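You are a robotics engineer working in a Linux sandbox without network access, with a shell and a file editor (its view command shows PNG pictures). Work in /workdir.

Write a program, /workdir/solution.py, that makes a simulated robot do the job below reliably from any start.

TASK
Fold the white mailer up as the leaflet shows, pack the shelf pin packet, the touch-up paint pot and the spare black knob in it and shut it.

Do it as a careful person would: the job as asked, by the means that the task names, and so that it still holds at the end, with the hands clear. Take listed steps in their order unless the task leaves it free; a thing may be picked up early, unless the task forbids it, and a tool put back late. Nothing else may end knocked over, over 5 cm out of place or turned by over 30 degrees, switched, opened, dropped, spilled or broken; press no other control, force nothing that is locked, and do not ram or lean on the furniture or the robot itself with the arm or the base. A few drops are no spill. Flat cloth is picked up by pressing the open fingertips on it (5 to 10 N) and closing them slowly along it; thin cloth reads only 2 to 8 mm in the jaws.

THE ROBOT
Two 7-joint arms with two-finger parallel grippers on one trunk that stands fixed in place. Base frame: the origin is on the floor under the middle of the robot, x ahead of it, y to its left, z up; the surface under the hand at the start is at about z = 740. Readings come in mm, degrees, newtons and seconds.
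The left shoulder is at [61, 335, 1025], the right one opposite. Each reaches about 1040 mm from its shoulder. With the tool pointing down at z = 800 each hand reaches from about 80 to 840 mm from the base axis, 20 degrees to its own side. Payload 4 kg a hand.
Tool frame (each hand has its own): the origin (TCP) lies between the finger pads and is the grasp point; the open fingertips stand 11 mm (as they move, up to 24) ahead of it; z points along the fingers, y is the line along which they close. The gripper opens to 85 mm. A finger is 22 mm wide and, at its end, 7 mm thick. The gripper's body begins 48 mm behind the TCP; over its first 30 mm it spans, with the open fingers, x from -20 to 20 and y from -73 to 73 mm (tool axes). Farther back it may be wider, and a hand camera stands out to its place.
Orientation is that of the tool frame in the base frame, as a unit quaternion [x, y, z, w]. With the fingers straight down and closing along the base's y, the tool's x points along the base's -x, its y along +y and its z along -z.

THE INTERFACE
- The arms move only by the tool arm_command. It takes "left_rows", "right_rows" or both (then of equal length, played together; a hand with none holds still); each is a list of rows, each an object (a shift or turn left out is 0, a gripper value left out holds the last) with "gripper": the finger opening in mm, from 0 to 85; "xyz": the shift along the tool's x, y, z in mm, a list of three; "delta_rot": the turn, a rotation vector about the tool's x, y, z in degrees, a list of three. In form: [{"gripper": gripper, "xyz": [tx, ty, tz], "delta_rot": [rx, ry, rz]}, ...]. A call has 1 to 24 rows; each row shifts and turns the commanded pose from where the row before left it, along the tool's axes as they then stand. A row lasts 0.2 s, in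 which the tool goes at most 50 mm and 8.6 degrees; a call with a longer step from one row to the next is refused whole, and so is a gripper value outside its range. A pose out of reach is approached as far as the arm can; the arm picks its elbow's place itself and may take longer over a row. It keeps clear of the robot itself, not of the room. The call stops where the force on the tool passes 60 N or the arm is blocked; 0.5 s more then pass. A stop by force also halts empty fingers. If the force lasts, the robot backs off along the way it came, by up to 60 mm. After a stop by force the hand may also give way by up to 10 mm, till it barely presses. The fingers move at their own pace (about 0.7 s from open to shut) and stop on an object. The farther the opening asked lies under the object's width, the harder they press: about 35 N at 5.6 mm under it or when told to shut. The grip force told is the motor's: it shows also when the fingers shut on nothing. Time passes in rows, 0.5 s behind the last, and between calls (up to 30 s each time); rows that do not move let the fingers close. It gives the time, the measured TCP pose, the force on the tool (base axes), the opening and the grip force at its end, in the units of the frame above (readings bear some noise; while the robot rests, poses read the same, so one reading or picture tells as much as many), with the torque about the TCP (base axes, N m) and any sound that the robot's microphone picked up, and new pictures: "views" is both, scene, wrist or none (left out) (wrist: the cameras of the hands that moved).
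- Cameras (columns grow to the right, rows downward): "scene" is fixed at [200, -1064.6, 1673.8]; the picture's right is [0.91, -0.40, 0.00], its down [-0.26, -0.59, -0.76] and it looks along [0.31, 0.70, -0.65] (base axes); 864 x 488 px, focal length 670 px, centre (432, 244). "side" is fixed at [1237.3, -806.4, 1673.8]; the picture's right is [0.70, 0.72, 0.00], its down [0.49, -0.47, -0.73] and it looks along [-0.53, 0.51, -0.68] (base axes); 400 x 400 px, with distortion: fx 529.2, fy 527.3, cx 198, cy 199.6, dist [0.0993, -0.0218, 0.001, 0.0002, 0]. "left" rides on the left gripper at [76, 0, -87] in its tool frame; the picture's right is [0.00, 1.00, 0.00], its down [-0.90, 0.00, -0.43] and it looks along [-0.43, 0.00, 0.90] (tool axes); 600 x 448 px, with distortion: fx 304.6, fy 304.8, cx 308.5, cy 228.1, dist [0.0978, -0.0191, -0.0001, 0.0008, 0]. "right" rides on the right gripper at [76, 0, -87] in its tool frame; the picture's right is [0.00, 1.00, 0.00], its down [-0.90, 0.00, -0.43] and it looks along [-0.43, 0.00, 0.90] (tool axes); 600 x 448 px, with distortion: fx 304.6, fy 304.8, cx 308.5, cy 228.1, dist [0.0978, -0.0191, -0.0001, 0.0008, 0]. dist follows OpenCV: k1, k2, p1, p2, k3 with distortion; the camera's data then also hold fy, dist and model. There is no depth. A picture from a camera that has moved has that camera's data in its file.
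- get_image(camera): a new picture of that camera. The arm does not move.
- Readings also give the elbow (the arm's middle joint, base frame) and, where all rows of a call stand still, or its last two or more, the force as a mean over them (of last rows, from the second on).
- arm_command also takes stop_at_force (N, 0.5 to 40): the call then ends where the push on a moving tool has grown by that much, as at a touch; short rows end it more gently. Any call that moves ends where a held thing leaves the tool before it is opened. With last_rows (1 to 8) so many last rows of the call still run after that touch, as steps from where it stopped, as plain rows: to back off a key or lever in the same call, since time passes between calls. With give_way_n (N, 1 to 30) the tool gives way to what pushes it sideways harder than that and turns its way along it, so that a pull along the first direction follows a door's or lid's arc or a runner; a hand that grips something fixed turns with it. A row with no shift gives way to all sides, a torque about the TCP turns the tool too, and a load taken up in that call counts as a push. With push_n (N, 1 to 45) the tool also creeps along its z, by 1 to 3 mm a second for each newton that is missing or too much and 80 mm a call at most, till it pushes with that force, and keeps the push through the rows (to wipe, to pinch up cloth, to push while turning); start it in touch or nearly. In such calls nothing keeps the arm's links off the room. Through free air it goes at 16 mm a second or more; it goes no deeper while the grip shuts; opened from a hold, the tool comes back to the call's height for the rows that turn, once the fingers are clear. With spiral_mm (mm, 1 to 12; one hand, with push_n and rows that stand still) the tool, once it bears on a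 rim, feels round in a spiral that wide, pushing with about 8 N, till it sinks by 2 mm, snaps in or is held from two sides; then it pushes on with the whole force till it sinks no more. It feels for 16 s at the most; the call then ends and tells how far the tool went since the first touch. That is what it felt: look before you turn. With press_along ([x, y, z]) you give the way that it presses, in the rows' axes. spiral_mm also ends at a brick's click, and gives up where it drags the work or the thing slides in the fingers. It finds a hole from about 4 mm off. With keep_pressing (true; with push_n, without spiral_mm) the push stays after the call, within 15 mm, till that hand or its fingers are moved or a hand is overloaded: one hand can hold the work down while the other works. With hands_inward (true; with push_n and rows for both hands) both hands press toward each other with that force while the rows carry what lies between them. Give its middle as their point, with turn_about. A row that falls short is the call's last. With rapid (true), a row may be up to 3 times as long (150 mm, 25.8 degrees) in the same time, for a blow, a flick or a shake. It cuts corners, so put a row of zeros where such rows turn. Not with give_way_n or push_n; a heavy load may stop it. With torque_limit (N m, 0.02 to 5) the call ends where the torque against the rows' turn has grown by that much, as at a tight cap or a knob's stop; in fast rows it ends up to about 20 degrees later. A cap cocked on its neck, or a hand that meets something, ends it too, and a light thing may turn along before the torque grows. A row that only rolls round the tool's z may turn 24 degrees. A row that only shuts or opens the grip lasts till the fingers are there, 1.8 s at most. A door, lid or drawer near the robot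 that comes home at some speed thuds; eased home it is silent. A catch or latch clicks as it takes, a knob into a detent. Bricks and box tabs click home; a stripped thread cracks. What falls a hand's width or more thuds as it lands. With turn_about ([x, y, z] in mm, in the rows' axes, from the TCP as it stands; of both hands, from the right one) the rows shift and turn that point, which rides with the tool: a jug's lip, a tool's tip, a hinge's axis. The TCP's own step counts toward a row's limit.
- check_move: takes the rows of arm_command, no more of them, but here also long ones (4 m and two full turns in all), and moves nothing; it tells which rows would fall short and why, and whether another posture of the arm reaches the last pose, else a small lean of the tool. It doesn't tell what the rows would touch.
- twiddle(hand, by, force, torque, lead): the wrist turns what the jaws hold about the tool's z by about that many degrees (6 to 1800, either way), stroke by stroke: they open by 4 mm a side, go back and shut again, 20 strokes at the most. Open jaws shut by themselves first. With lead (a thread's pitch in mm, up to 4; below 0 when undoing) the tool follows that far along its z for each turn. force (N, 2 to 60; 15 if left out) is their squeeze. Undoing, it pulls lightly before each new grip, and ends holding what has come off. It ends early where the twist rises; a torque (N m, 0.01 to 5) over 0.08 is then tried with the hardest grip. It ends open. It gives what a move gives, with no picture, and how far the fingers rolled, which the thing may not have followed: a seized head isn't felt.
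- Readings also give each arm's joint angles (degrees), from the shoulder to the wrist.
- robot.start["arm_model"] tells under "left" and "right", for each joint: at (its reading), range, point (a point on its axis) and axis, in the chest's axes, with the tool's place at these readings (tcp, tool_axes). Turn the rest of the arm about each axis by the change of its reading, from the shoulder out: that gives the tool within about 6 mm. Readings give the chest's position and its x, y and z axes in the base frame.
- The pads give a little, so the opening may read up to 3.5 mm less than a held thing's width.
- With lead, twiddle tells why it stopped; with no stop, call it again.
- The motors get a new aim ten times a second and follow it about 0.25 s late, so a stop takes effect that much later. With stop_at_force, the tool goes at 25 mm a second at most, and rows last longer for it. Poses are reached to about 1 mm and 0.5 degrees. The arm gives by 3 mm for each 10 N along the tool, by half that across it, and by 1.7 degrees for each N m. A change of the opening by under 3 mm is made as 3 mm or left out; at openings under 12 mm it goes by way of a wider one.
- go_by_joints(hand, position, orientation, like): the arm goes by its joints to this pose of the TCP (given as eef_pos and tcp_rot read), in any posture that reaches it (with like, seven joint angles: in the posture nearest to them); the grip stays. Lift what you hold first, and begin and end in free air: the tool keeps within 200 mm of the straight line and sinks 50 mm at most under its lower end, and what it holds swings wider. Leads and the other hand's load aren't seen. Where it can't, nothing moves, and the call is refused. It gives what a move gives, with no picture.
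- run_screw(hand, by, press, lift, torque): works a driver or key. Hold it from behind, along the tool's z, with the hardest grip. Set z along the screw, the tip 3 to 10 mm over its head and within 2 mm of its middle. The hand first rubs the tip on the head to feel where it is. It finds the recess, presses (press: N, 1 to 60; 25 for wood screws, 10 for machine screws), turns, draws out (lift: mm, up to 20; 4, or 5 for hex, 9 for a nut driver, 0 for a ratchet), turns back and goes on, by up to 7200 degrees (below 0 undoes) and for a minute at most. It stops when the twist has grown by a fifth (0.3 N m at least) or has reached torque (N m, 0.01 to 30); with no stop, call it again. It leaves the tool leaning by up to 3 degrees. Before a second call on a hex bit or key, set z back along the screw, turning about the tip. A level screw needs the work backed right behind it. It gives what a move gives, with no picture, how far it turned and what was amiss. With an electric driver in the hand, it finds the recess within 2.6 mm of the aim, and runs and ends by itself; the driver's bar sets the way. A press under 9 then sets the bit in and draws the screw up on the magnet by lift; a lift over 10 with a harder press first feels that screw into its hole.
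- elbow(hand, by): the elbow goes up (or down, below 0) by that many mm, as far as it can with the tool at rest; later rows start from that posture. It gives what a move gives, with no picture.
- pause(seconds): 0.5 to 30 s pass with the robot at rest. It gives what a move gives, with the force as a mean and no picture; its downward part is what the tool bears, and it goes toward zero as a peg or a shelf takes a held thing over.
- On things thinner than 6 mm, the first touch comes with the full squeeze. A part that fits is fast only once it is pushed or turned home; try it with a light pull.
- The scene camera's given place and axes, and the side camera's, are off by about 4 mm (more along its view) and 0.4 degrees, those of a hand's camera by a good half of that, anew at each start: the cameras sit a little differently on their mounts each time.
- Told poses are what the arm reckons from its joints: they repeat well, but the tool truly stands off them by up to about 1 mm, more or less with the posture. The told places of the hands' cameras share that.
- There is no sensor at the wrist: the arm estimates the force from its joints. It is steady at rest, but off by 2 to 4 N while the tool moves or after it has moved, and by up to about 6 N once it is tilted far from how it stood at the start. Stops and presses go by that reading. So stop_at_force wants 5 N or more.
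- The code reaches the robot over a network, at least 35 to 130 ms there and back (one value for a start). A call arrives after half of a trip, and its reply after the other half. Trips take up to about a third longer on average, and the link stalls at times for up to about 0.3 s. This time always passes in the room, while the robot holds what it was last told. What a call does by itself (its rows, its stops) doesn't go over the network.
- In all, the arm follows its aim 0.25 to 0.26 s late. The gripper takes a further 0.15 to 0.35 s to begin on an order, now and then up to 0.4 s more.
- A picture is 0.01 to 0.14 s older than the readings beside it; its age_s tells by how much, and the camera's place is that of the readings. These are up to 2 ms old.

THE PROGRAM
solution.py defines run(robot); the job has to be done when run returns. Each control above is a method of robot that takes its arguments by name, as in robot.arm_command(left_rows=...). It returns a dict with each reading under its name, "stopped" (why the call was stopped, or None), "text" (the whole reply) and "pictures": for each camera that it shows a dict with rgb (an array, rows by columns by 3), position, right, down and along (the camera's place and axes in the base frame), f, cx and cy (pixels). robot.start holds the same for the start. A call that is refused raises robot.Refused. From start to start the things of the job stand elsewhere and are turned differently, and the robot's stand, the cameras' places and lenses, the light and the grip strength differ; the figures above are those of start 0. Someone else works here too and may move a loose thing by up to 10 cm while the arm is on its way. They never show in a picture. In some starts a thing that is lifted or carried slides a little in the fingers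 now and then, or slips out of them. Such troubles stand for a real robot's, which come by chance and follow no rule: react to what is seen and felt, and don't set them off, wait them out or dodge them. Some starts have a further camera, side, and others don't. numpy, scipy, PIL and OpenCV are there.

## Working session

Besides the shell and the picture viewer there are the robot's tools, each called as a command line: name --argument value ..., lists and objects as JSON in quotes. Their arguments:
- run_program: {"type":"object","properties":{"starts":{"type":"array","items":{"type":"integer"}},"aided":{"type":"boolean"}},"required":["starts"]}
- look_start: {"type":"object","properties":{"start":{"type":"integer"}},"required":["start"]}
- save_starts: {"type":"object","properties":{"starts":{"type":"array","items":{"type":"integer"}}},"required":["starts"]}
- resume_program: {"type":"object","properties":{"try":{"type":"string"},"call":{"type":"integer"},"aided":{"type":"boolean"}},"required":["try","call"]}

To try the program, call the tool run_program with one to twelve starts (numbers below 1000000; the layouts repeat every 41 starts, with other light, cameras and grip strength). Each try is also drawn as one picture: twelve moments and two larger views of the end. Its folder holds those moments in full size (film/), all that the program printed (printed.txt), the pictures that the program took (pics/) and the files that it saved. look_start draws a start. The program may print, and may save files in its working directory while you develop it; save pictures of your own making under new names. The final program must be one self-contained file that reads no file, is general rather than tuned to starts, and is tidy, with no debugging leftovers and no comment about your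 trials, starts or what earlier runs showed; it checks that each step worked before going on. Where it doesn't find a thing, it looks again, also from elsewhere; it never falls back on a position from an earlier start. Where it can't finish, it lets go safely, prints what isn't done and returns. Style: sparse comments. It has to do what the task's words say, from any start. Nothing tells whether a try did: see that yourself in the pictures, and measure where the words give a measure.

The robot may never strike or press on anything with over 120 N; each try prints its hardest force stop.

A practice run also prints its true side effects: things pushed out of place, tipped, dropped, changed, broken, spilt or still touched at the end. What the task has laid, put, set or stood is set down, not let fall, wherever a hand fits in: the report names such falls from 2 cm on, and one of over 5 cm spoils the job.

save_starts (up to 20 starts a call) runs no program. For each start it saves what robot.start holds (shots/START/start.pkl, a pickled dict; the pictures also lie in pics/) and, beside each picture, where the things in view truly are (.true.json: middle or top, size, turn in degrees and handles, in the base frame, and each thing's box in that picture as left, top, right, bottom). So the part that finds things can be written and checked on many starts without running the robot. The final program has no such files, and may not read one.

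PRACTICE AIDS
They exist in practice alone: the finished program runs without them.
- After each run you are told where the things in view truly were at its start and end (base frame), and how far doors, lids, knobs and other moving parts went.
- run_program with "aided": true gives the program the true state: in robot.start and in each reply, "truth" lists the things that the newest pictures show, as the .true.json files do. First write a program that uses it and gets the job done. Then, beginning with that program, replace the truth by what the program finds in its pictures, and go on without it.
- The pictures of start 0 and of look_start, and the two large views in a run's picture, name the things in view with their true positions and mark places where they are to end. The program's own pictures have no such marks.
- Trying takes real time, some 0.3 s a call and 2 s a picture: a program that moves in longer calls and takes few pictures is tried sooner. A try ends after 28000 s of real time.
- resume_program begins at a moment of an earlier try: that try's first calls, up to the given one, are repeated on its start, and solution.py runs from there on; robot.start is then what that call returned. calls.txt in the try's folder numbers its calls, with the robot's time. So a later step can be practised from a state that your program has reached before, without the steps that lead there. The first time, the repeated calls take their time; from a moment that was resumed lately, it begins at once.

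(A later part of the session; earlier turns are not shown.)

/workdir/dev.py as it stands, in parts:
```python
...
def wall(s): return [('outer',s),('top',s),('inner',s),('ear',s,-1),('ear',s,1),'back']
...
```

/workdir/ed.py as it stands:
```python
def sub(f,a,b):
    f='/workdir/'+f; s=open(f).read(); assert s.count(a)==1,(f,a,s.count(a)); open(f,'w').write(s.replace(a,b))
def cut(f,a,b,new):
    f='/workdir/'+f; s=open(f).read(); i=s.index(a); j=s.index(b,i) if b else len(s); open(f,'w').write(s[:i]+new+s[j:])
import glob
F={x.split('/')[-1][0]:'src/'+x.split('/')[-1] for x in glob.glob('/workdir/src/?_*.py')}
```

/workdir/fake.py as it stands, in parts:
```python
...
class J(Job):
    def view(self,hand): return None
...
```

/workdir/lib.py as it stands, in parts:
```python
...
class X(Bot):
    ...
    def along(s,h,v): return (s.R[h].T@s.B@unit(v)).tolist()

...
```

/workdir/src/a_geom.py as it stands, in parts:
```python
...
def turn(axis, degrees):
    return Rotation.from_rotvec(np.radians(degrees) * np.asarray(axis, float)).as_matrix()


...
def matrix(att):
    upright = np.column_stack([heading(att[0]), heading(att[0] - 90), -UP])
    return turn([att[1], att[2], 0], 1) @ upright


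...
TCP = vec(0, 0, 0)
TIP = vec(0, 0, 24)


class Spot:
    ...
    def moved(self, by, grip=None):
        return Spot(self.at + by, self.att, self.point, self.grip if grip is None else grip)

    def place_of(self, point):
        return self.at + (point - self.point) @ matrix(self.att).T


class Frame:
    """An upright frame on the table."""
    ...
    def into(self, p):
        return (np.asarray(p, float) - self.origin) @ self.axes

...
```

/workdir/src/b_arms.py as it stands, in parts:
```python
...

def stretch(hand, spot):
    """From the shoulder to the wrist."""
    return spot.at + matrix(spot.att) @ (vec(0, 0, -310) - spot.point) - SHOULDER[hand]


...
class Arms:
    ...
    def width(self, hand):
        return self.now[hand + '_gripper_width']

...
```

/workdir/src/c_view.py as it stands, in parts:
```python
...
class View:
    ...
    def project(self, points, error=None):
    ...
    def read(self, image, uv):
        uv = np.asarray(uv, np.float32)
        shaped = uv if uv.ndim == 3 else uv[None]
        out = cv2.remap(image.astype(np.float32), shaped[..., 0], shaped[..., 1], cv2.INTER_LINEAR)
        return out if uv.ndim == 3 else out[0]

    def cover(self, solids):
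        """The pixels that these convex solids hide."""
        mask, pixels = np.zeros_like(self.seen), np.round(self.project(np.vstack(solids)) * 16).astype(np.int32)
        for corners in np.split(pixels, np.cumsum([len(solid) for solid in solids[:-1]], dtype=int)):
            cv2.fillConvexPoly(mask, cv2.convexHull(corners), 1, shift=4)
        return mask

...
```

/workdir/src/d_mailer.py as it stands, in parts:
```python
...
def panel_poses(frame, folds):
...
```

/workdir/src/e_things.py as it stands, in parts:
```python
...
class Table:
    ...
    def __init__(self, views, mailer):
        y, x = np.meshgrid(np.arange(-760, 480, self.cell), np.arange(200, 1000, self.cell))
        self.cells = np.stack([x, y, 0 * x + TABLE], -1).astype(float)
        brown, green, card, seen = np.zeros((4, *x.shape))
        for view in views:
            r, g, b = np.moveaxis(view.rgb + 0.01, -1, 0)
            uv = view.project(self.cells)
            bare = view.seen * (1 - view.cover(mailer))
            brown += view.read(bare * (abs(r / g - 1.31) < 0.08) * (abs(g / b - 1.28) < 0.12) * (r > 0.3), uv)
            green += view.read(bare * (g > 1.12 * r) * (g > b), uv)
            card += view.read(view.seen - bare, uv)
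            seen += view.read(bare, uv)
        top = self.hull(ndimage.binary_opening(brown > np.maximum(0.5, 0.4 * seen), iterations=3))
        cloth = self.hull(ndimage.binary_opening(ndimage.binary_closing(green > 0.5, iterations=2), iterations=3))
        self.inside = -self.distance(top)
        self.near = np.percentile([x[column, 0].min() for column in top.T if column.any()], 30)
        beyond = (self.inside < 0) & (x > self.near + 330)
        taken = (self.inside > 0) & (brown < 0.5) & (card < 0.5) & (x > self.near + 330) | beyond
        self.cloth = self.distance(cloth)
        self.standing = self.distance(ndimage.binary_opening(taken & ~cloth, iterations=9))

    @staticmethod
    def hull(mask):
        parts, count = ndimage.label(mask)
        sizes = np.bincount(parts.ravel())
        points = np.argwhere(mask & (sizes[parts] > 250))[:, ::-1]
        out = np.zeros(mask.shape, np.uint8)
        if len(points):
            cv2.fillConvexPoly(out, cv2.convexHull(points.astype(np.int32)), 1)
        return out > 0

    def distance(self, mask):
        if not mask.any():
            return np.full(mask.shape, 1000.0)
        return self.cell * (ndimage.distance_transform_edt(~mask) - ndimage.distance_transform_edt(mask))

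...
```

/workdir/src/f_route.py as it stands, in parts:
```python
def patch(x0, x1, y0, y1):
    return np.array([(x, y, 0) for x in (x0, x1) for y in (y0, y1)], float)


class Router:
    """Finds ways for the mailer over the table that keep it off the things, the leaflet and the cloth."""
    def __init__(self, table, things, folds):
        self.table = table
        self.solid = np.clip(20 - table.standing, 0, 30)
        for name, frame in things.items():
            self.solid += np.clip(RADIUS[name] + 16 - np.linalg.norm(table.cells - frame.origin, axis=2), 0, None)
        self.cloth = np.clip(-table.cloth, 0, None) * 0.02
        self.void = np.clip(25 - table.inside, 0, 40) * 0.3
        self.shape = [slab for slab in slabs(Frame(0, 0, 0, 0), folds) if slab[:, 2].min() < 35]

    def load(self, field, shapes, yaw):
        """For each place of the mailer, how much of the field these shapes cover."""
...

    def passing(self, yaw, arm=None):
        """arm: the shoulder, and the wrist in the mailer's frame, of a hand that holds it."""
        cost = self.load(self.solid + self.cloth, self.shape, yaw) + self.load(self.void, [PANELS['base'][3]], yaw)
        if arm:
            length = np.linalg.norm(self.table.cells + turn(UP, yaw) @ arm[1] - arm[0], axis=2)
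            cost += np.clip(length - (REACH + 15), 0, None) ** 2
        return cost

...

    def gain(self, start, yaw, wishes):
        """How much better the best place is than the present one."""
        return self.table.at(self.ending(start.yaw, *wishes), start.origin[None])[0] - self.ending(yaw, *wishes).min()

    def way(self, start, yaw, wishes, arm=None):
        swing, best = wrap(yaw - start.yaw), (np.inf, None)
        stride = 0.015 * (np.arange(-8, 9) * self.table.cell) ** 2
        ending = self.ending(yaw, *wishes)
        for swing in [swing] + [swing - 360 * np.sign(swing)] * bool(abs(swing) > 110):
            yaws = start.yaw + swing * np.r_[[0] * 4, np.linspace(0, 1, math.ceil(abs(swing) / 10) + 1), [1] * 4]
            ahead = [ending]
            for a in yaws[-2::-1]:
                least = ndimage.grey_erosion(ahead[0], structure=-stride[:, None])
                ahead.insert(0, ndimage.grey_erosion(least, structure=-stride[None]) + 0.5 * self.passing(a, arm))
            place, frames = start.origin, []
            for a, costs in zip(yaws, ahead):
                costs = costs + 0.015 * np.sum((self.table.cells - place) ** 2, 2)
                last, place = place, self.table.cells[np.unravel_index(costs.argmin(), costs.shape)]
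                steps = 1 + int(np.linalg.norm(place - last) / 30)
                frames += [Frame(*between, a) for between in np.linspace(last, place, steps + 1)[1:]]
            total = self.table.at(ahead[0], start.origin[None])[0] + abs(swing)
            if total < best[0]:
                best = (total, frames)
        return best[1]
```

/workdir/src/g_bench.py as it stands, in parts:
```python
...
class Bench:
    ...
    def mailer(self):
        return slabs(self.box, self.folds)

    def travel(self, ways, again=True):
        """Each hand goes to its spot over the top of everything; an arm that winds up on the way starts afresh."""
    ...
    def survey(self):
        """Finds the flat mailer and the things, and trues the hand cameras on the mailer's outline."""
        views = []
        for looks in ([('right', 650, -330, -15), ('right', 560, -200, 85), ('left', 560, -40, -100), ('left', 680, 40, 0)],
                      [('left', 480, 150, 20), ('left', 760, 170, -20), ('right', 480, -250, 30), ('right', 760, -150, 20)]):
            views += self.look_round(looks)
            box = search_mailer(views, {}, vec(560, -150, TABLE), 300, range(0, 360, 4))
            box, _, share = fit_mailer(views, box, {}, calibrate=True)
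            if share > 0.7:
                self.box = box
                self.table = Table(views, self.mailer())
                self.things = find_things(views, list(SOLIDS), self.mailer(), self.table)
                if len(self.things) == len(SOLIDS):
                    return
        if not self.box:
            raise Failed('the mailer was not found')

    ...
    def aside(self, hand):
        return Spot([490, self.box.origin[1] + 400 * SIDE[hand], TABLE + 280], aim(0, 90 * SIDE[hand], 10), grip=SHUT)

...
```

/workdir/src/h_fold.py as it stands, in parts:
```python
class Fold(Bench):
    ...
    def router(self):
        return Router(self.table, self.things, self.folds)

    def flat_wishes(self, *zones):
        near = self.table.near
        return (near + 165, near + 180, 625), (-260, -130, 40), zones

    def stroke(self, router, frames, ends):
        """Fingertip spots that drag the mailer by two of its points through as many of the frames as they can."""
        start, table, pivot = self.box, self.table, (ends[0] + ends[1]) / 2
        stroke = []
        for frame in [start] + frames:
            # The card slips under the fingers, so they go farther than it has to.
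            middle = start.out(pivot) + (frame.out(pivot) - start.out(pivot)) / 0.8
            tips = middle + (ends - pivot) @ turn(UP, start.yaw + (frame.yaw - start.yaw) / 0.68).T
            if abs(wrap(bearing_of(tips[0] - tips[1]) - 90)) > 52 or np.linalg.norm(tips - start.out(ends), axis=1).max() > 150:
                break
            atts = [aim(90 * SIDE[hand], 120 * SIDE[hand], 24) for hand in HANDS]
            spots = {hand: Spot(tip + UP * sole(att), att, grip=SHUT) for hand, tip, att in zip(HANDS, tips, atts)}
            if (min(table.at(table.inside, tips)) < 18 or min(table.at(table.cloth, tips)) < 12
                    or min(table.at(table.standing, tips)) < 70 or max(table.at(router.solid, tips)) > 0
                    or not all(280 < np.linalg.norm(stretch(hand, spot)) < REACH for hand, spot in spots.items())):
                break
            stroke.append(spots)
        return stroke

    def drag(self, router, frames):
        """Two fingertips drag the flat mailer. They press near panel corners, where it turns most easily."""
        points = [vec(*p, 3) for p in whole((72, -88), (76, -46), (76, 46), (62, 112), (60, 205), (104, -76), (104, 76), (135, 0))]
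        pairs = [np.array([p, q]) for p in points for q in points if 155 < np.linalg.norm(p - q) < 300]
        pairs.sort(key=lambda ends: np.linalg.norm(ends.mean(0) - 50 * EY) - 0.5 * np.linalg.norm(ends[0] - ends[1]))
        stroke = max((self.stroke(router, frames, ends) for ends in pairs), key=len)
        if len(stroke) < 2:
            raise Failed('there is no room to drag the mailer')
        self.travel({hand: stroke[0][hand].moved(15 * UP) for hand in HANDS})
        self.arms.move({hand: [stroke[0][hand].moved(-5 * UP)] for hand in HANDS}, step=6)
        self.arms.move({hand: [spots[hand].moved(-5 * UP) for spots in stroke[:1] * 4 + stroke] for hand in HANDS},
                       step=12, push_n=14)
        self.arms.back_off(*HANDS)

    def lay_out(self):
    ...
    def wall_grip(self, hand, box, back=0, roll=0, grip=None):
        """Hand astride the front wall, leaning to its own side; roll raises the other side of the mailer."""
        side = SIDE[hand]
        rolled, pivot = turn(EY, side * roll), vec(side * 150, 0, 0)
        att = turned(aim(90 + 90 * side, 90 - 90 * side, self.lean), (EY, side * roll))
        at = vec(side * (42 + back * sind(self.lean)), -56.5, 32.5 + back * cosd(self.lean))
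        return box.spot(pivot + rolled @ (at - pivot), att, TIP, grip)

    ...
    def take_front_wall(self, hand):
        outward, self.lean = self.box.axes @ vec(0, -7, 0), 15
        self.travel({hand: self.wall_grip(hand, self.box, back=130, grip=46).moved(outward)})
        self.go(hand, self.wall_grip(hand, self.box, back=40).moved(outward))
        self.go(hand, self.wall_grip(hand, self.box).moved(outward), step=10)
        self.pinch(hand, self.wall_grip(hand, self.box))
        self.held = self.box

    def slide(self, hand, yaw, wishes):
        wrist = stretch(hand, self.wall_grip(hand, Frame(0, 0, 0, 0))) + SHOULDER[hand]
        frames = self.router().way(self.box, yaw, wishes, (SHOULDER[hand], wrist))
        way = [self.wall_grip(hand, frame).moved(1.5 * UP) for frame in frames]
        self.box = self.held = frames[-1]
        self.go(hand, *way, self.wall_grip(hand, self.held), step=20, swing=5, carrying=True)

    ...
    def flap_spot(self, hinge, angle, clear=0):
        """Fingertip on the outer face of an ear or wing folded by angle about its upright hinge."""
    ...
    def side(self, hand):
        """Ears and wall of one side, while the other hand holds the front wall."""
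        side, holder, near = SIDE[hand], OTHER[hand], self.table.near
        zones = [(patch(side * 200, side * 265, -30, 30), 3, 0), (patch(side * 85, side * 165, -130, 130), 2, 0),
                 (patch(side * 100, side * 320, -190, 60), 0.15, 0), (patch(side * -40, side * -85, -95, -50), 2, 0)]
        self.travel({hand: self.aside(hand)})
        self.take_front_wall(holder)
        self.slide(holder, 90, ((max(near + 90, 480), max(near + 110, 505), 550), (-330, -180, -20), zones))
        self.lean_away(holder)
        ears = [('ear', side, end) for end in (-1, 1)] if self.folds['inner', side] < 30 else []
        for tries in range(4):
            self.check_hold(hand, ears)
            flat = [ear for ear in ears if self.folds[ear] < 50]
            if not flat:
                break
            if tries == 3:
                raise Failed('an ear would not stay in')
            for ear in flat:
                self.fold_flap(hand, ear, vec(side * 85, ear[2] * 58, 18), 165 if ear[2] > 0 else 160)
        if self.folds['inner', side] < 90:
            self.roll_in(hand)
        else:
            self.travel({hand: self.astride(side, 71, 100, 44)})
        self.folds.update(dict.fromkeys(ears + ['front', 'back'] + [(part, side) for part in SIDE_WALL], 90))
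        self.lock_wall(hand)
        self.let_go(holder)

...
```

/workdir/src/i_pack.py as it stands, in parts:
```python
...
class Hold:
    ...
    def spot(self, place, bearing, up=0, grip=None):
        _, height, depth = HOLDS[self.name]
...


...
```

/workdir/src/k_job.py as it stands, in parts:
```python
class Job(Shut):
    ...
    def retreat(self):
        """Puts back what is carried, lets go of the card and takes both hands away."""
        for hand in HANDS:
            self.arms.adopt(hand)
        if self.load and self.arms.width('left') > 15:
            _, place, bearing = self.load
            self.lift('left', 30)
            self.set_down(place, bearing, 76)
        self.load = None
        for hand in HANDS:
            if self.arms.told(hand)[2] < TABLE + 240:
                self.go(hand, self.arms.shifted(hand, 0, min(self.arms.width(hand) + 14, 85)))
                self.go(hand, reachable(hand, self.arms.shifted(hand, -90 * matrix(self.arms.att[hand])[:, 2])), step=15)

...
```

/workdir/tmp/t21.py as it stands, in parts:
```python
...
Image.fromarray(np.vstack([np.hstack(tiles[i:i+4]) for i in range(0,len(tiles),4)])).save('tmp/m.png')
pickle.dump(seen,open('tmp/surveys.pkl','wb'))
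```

View /workdir/tmp/m.png

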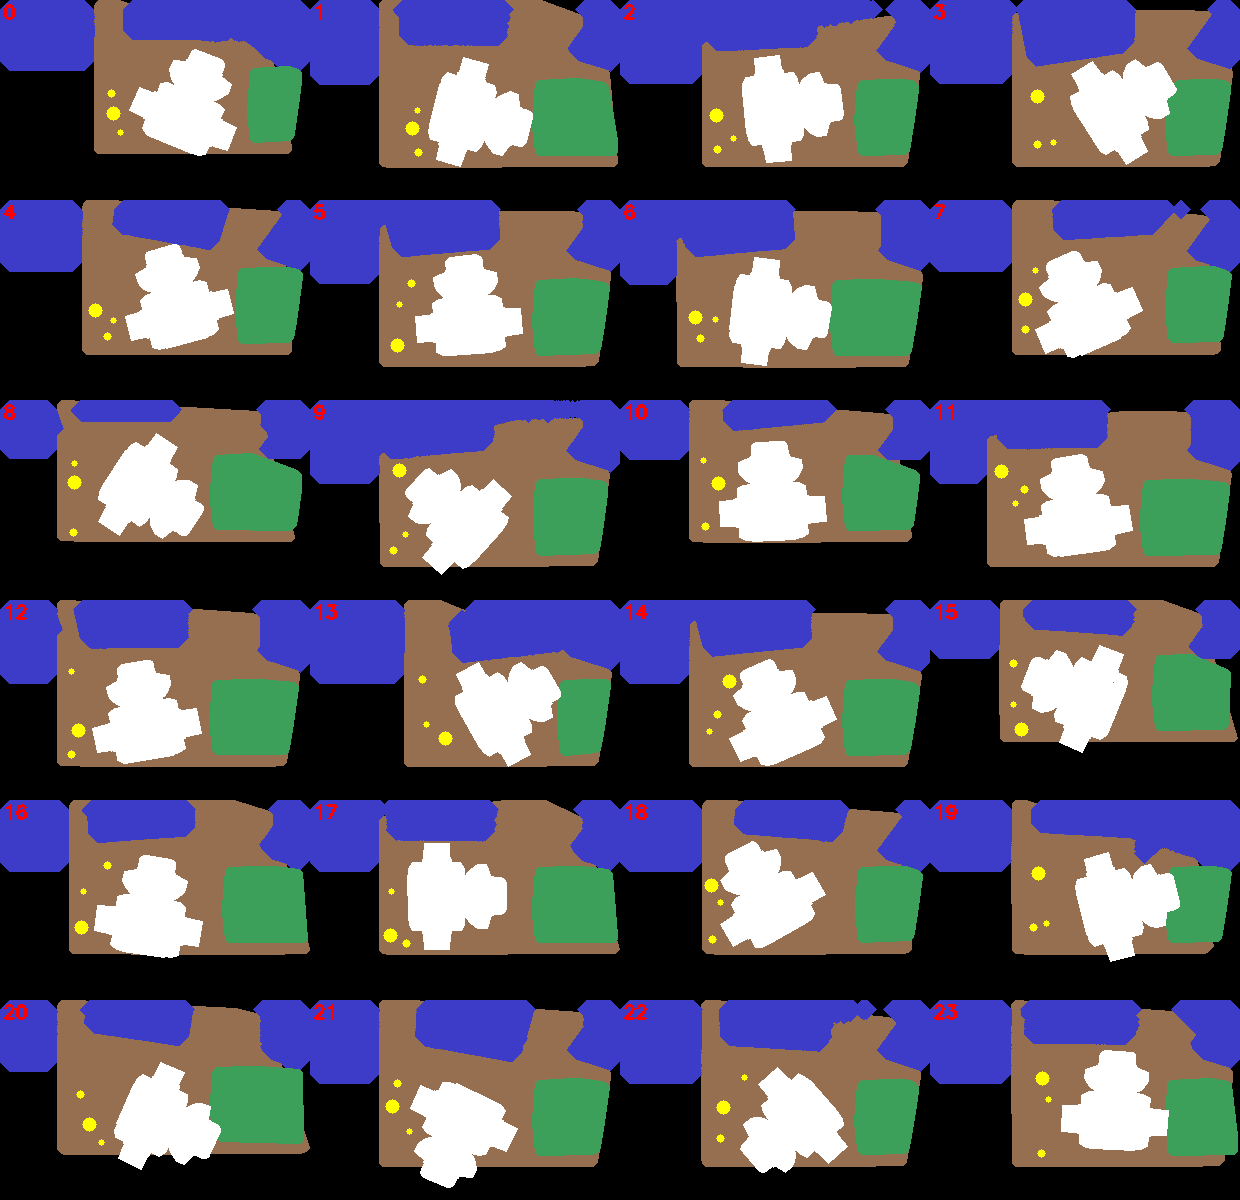

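```bash
cd /workdir && ./R - <<'E'
from ed import *
cut(F['f'],"    def passing(self, yaw, arm=None):","    def gain(","""    def strain(self, yaw, wrists):
        \"\"\"How far arms would be cramped or stretched, each with its wrist at a point of the mailer's frame.\"\"\"
        lengths = [np.linalg.norm(self.table.cells + turn(UP, yaw) @ wrist - SHOULDER[hand], axis=2) for hand, wrist in wrists]
        return sum((length - np.clip(length, 295, REACH + 15)) ** 2 for length in lengths)

    def passing(self, yaw):
        return self.load(self.solid + self.cloth, self.shape, yaw) + self.load(self.void, [PANELS['base'][3]], yaw)

    def ending(self, yaw, xs, ys, zones, wrists=()):
        \"\"\"xs and ys: least, best and most. zones: patches the hands need, with weights for things and cloth.\"\"\"
        cells = self.table.cells
        arm = np.linalg.norm((cells + 85 * EY - SHOULDER['left'])[..., :2], axis=2)
        cost = 2 * self.passing(yaw) + self.strain(yaw, wrists) + 0.5 * np.clip(arm - (REACH - 20), 0, None) ** 2
        for values, (least, best, most) in zip(np.moveaxis(cells, -1, 0), (xs, ys)):
            cost += 0.002 * (values - best) ** 2 + 0.5 * (values - np.clip(values, least, most)) ** 2
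        for zone, solid, cloth in zones:
            cost += self.load(solid * self.solid + cloth * np.clip(8 - self.table.cloth, 0, 20), [zone], yaw)
        return cost

""")
sub(F['f'],"def way(self, start, yaw, wishes, arm=None):","def way(self, start, yaw, wishes, wrists=()):")
sub(F['f'],"""                least = ndimage.grey_erosion(ahead[0], structure=-stride[:, None])
                ahead.insert(0, ndimage.grey_erosion(least, structure=-stride[None]) + 0.5 * self.passing(a, arm))
""","""                least = ndimage.grey_erosion(ndimage.grey_erosion(ahead[0], structure=-stride[:, None]), structure=-stride[None])
                ahead.insert(0, least + 0.5 * (self.passing(a) + self.strain(a, wrists)))
""")
sub(F['f'],"self.cloth = np.clip(-table.cloth, 0, None) * 0.02","self.cloth = np.clip(10 - table.cloth, 0, None) * 0.06")
sub(F['h'],"""        wrist = stretch(hand, self.wall_grip(hand, Frame(0, 0, 0, 0))) + SHOULDER[hand]
        frames = self.router().way(self.box, yaw, wishes, (SHOULDER[hand], wrist))
""","""        frames = self.router().way(self.box, yaw, wishes, [self.wrist(hand, self.wall_grip(hand, self.box))])
""")
sub(F['h'],"""    def flat_wishes(""","""    def wrist(self, hand, spot):
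        return hand, self.box.into(spot.place_of(WRIST))

    def flat_wishes(""")
sub(F['h'],"""        self.travel({hand: self.aside(hand)})
        self.take_front_wall(holder)
        self.slide(holder, 90, ((max(near + 90, 480), max(near + 110, 505), 550), (-330, -180, -20), zones))
""","""        start = self.flap_spot(vec(side * 85, 58, 18), -25, 25)
        wrists = [self.wrist(hand, start.moved(self.box.axes @ vec(side * 50, 0, z))) for z in (0, 100)]
        self.travel({hand: self.aside(hand)})
        self.take_front_wall(holder)
        self.slide(holder, 90, ((max(near + 90, 480), max(near + 110, 505), 550), (-330, -180, -20), zones, wrists))
""")
sub(F['a'],"TIP = vec(0, 0, 24)\n","TIP = vec(0, 0, 24)\nWRIST = vec(0, 0, -310)\n")
sub(F['b'] if 'def stretch' in open(F['b']).read() else F['a'],"return spot.at + matrix(spot.att) @ (vec(0, 0, -310) - spot.point) - SHOULDER[hand]","return spot.place_of(WRIST) - SHOULDER[hand]")
sub(F['h'],"""        stroke = []
        for frame in [start] + frames:""","""        # A panel that is pressed while it lies on the cloth takes the cloth along.
        stroke, margin = [], 130 if table.at(table.cloth, np.vstack(self.mailer())).min() < 0 else 12
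        for frame in [start] + frames:""")
sub(F['h'],"min(table.at(table.cloth, tips)) < 12","min(table.at(table.cloth, tips)) < margin")
sub(F['e'],"""            green += view.read(bare * (g > 1.12 * r) * (g > b), uv)
""","""            green += self.green(view, mailer)
""")
sub(F['e'],"""        cloth = self.hull(ndimage.binary_opening(ndimage.binary_closing(green > 0.5, iterations=2), iterations=3))
""","""        cloth = self.hull(green > 0)
""")
sub(F['e'],"""    @staticmethod
    def hull(mask):""","""    def green(self, view, mailer):
        r, g, b = np.moveaxis(view.rgb + 0.01, -1, 0)
        green = view.read(view.seen * (1 - view.cover(mailer)) * (g > 1.12 * r) * (g > b), view.project(self.cells))
        return ndimage.binary_opening(ndimage.binary_closing(green > 0.5, iterations=2), iterations=3)

    def follow_cloth(self, view, mailer):
        self.cloth = self.distance((self.cloth < 0) | self.green(view, mailer) & (self.cloth < 100))

    @staticmethod
    def hull(mask):""")
sub(F['g'],"""            self.box = box
            self.folds.update({name""","""            self.box = box
            self.table.follow_cloth(views[0], self.mailer())
            self.folds.update({name""")
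E
cat > tmp/t22.py <<'E'
import dev,pickle,builtins
from dev import *
P=builtins.print
def clear(J,frames):
    c=[];t=[]
    for f in frames:
        pts=np.vstack([RIMS[n][0]@R.T+tt for n,(R,tt) in panel_poses(f,J.folds).items() if n]); pts=pts[pts[:,2]<TABLE+33]
        c.append(J.table.at(J.table.cloth,pts).min()); t.append(min(np.hypot(*(pts-fr.origin).T[:2]).min()-RADIUS[n] for n,fr in J.things.items()))
    f=frames[-1]
    return '(%d,%d) cl %d/%d th %d/%d'%(f.origin[0],f.origin[1],min(c[4:]),c[-1],min(t[4:]),t[-1])
class Stop(Exception): pass
for s,f in sorted(pickle.load(open('tmp/surveys.pkl','rb')).items()):
    J=Job.__new__(Job); J.__dict__.update(pickle.load(open(f,'rb'))); out=[]
    w=J.flat_wishes((patch(-8, 68, -158, -100), 3, 0.3), (patch(-20, 60, 265, 322), 3, 0.03))
    r=J.router(); fr=r.way(J.box,180,w); out.append(clear(J,fr))
    def trav(ways,again=True):
        if 'left' in ways and 'right' in ways: raise Stop(' '.join(str(J.box.into(sp.at)[:2].round().astype(int)) for sp in ways.values()))
    J.travel=trav
    try: J.drag(r,fr)
    except (Stop,Failed) as e: out.append(str(e))
    J.box=fr[-1]; J.folds.update(front=90,back=90); J.lean=15
    J.take_front_wall=lambda h:None
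    def go(hand,*spots,**o): pass
    J.go=go
    def la(h): raise Stop()
    J.lean_away=la
    w0=Router.way
    def way(self,*a):
        fr=w0(self,*a); out.append(clear(J,fr)); return fr
    Router.way=way
    for hand in('right','left'):
        try: J.side(hand)
        except Stop: pass
        J.folds.update(dict.fromkeys(wall(SIDE[hand]),90))
    Router.way=w0
    P(s,' | '.join(out))
E
OMP_NUM_THREADS=1 ./R tmp/t22.py
```

```text
0 (560,-184) cl 24/50 th 23/52 | [-76 -46] [ 62 112] | (528,-244) cl 56/57 th 16/19 | (468,-320) cl 103/103 th 55/91
1 (492,-136) cl -6/-6 th 26/50 | [104 -76] [-62 112] | (492,-192) cl 4/9 th 16/18 | (476,-296) cl 27/27 th 78/117
2 (548,-132) cl 46/50 th 29/29 | [ 76 -46] [-60 205] | (528,-196) cl 40/53 th 19/19 | (524,-260) cl 111/111 th 38/65
3 (528,-160) cl 8/26 th 16/16 | [-72 -88] [-62 112] | (524,-208) cl 20/45 th 17/31 | (492,-296) cl 79/79 th 34/56
4 (544,-168) cl 8/18 th 19/63 | [-76 -46] [76 46] | (520,-220) cl 29/33 th 18/19 | (472,-304) cl 71/71 th 67/103
5 (500,-84) cl 24/50 th 25/46 | [-76 -46] [76 46] | (500,-156) cl 45/45 th 24/53 | (488,-280) cl 43/43 th 122/169
6 (484,-52) cl 26/34 th 17/17 | [104 -76] [-62 112] | (480,-148) cl 5/5 th 17/17 | (488,-256) cl 19/19 th 77/125
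7 (548,-136) cl 28/50 th 20/83 | [-76  46] [104  76] | (520,-164) cl 84/89 th 26/30 | (492,-268) cl 107/107 th 91/135
8 (624,-36) cl 26/50 th 69/69 | [ 76 -46] [-60 205] | (548,-136) cl 17/17 th 69/96 | (548,-188) cl 87/87 th 121/143
9 (500,-96) cl 12/42 th 20/63 | [-104   76] [135   0] | (500,-164) cl 41/41 th 18/35 | (500,-252) cl 75/75 th 87/123
10 (596,-88) cl 11/46 th 18/27 | [-76 -46] [ 62 112] | (548,-160) cl 41/41 th 27/45 | (512,-268) cl 57/57 th 100/147
11 (500,-40) cl 12/46 th 18/22 | [-135    0] [ 62 112] | (500,-136) cl 17/17 th 45/58 | (500,-252) cl 23/23 th 113/153
12 (500,-40) cl 15/42 th 17/60 | [-76  46] [104  76] | (500,-136) cl 13/13 th 30/60 | (500,-200) cl 71/71 th 96/124
13 (528,-256) cl -26/-26 th 17/45 | [-72 -88] [-62 112] | (544,-232) cl 17/69 th 12/16 | (540,-276) cl 147/147 th 14/14
14 (500,-88) cl 8/46 th 15/19 | [-104   76] [104  76] | (500,-164) cl 37/37 th 17/21 | (472,-300) cl 23/23 th 93/158
15 (600,-84) cl 24/50 th 20/55 | [-104   76] [135   0] | (548,-164) cl 37/37 th 21/38 | (520,-252) cl 71/71 th 83/122
16 (548,-84) cl 35/50 th 19/48 | [-76 -46] [ 62 112] | (520,-156) cl 45/45 th 42/68 | (508,-212) cl 111/111 th 100/124
17 (576,-84) cl 50/50 th 48/59 | [ 76 -46] [-60 205] | (520,-156) cl 45/45 th 19/44 | (520,-208) cl 115/115 th 65/85
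18 (548,-136) cl 28/50 th 18/82 | [-104  -76] [ 76 -46] | (520,-164) cl 84/89 th 22/22 | (496,-272) cl 103/103 th 81/130
19 (604,-144) cl 18/48 th 27/27 | [-72 -88] [-62 112] | (532,-236) cl 17/21 th 19/20 | (476,-296) cl 83/83 th 56/80
20 (604,-60) cl 10/26 th 21/38 | [ 76 -46] [ 62 112] | (536,-140) cl 12/13 th 17/19 | (520,-244) cl 31/31 th 71/102
21 (548,-108) cl 8/26 th 15/60 | [104 -76] [-76 -46] | (520,-164) cl 36/37 th 17/20 | (500,-268) cl 55/55 th 76/124
22 (520,-132) cl 21/50 th 17/19 | [76 46] [-135    0] | (500,-192) cl 56/57 th 20/20 | (472,-296) cl 75/75 th 76/127
23 (508,-144) cl 8/46 th 19/19 | [-135    0] [ 62 112] | (508,-184) cl 68/73 th 17/26 | (472,-304) cl 75/75 th 66/112
```

```bash
cd /workdir && ./R - <<'E'
from ed import *
sub(F['h'],"""                       step=12, push_n=14)
""","""                       step=12, push_n=14)
        self.box = frames[(len(stroke) - 2) * 3 // 4]
""")
sub(F['k'],"if self.load and self.arms.width('left') > 15:","if self.load and self.arms.width('left') > 15 and self.arms.now['left_gripper_force'] > 8:")
E
./D
```

```text
(no output)
```

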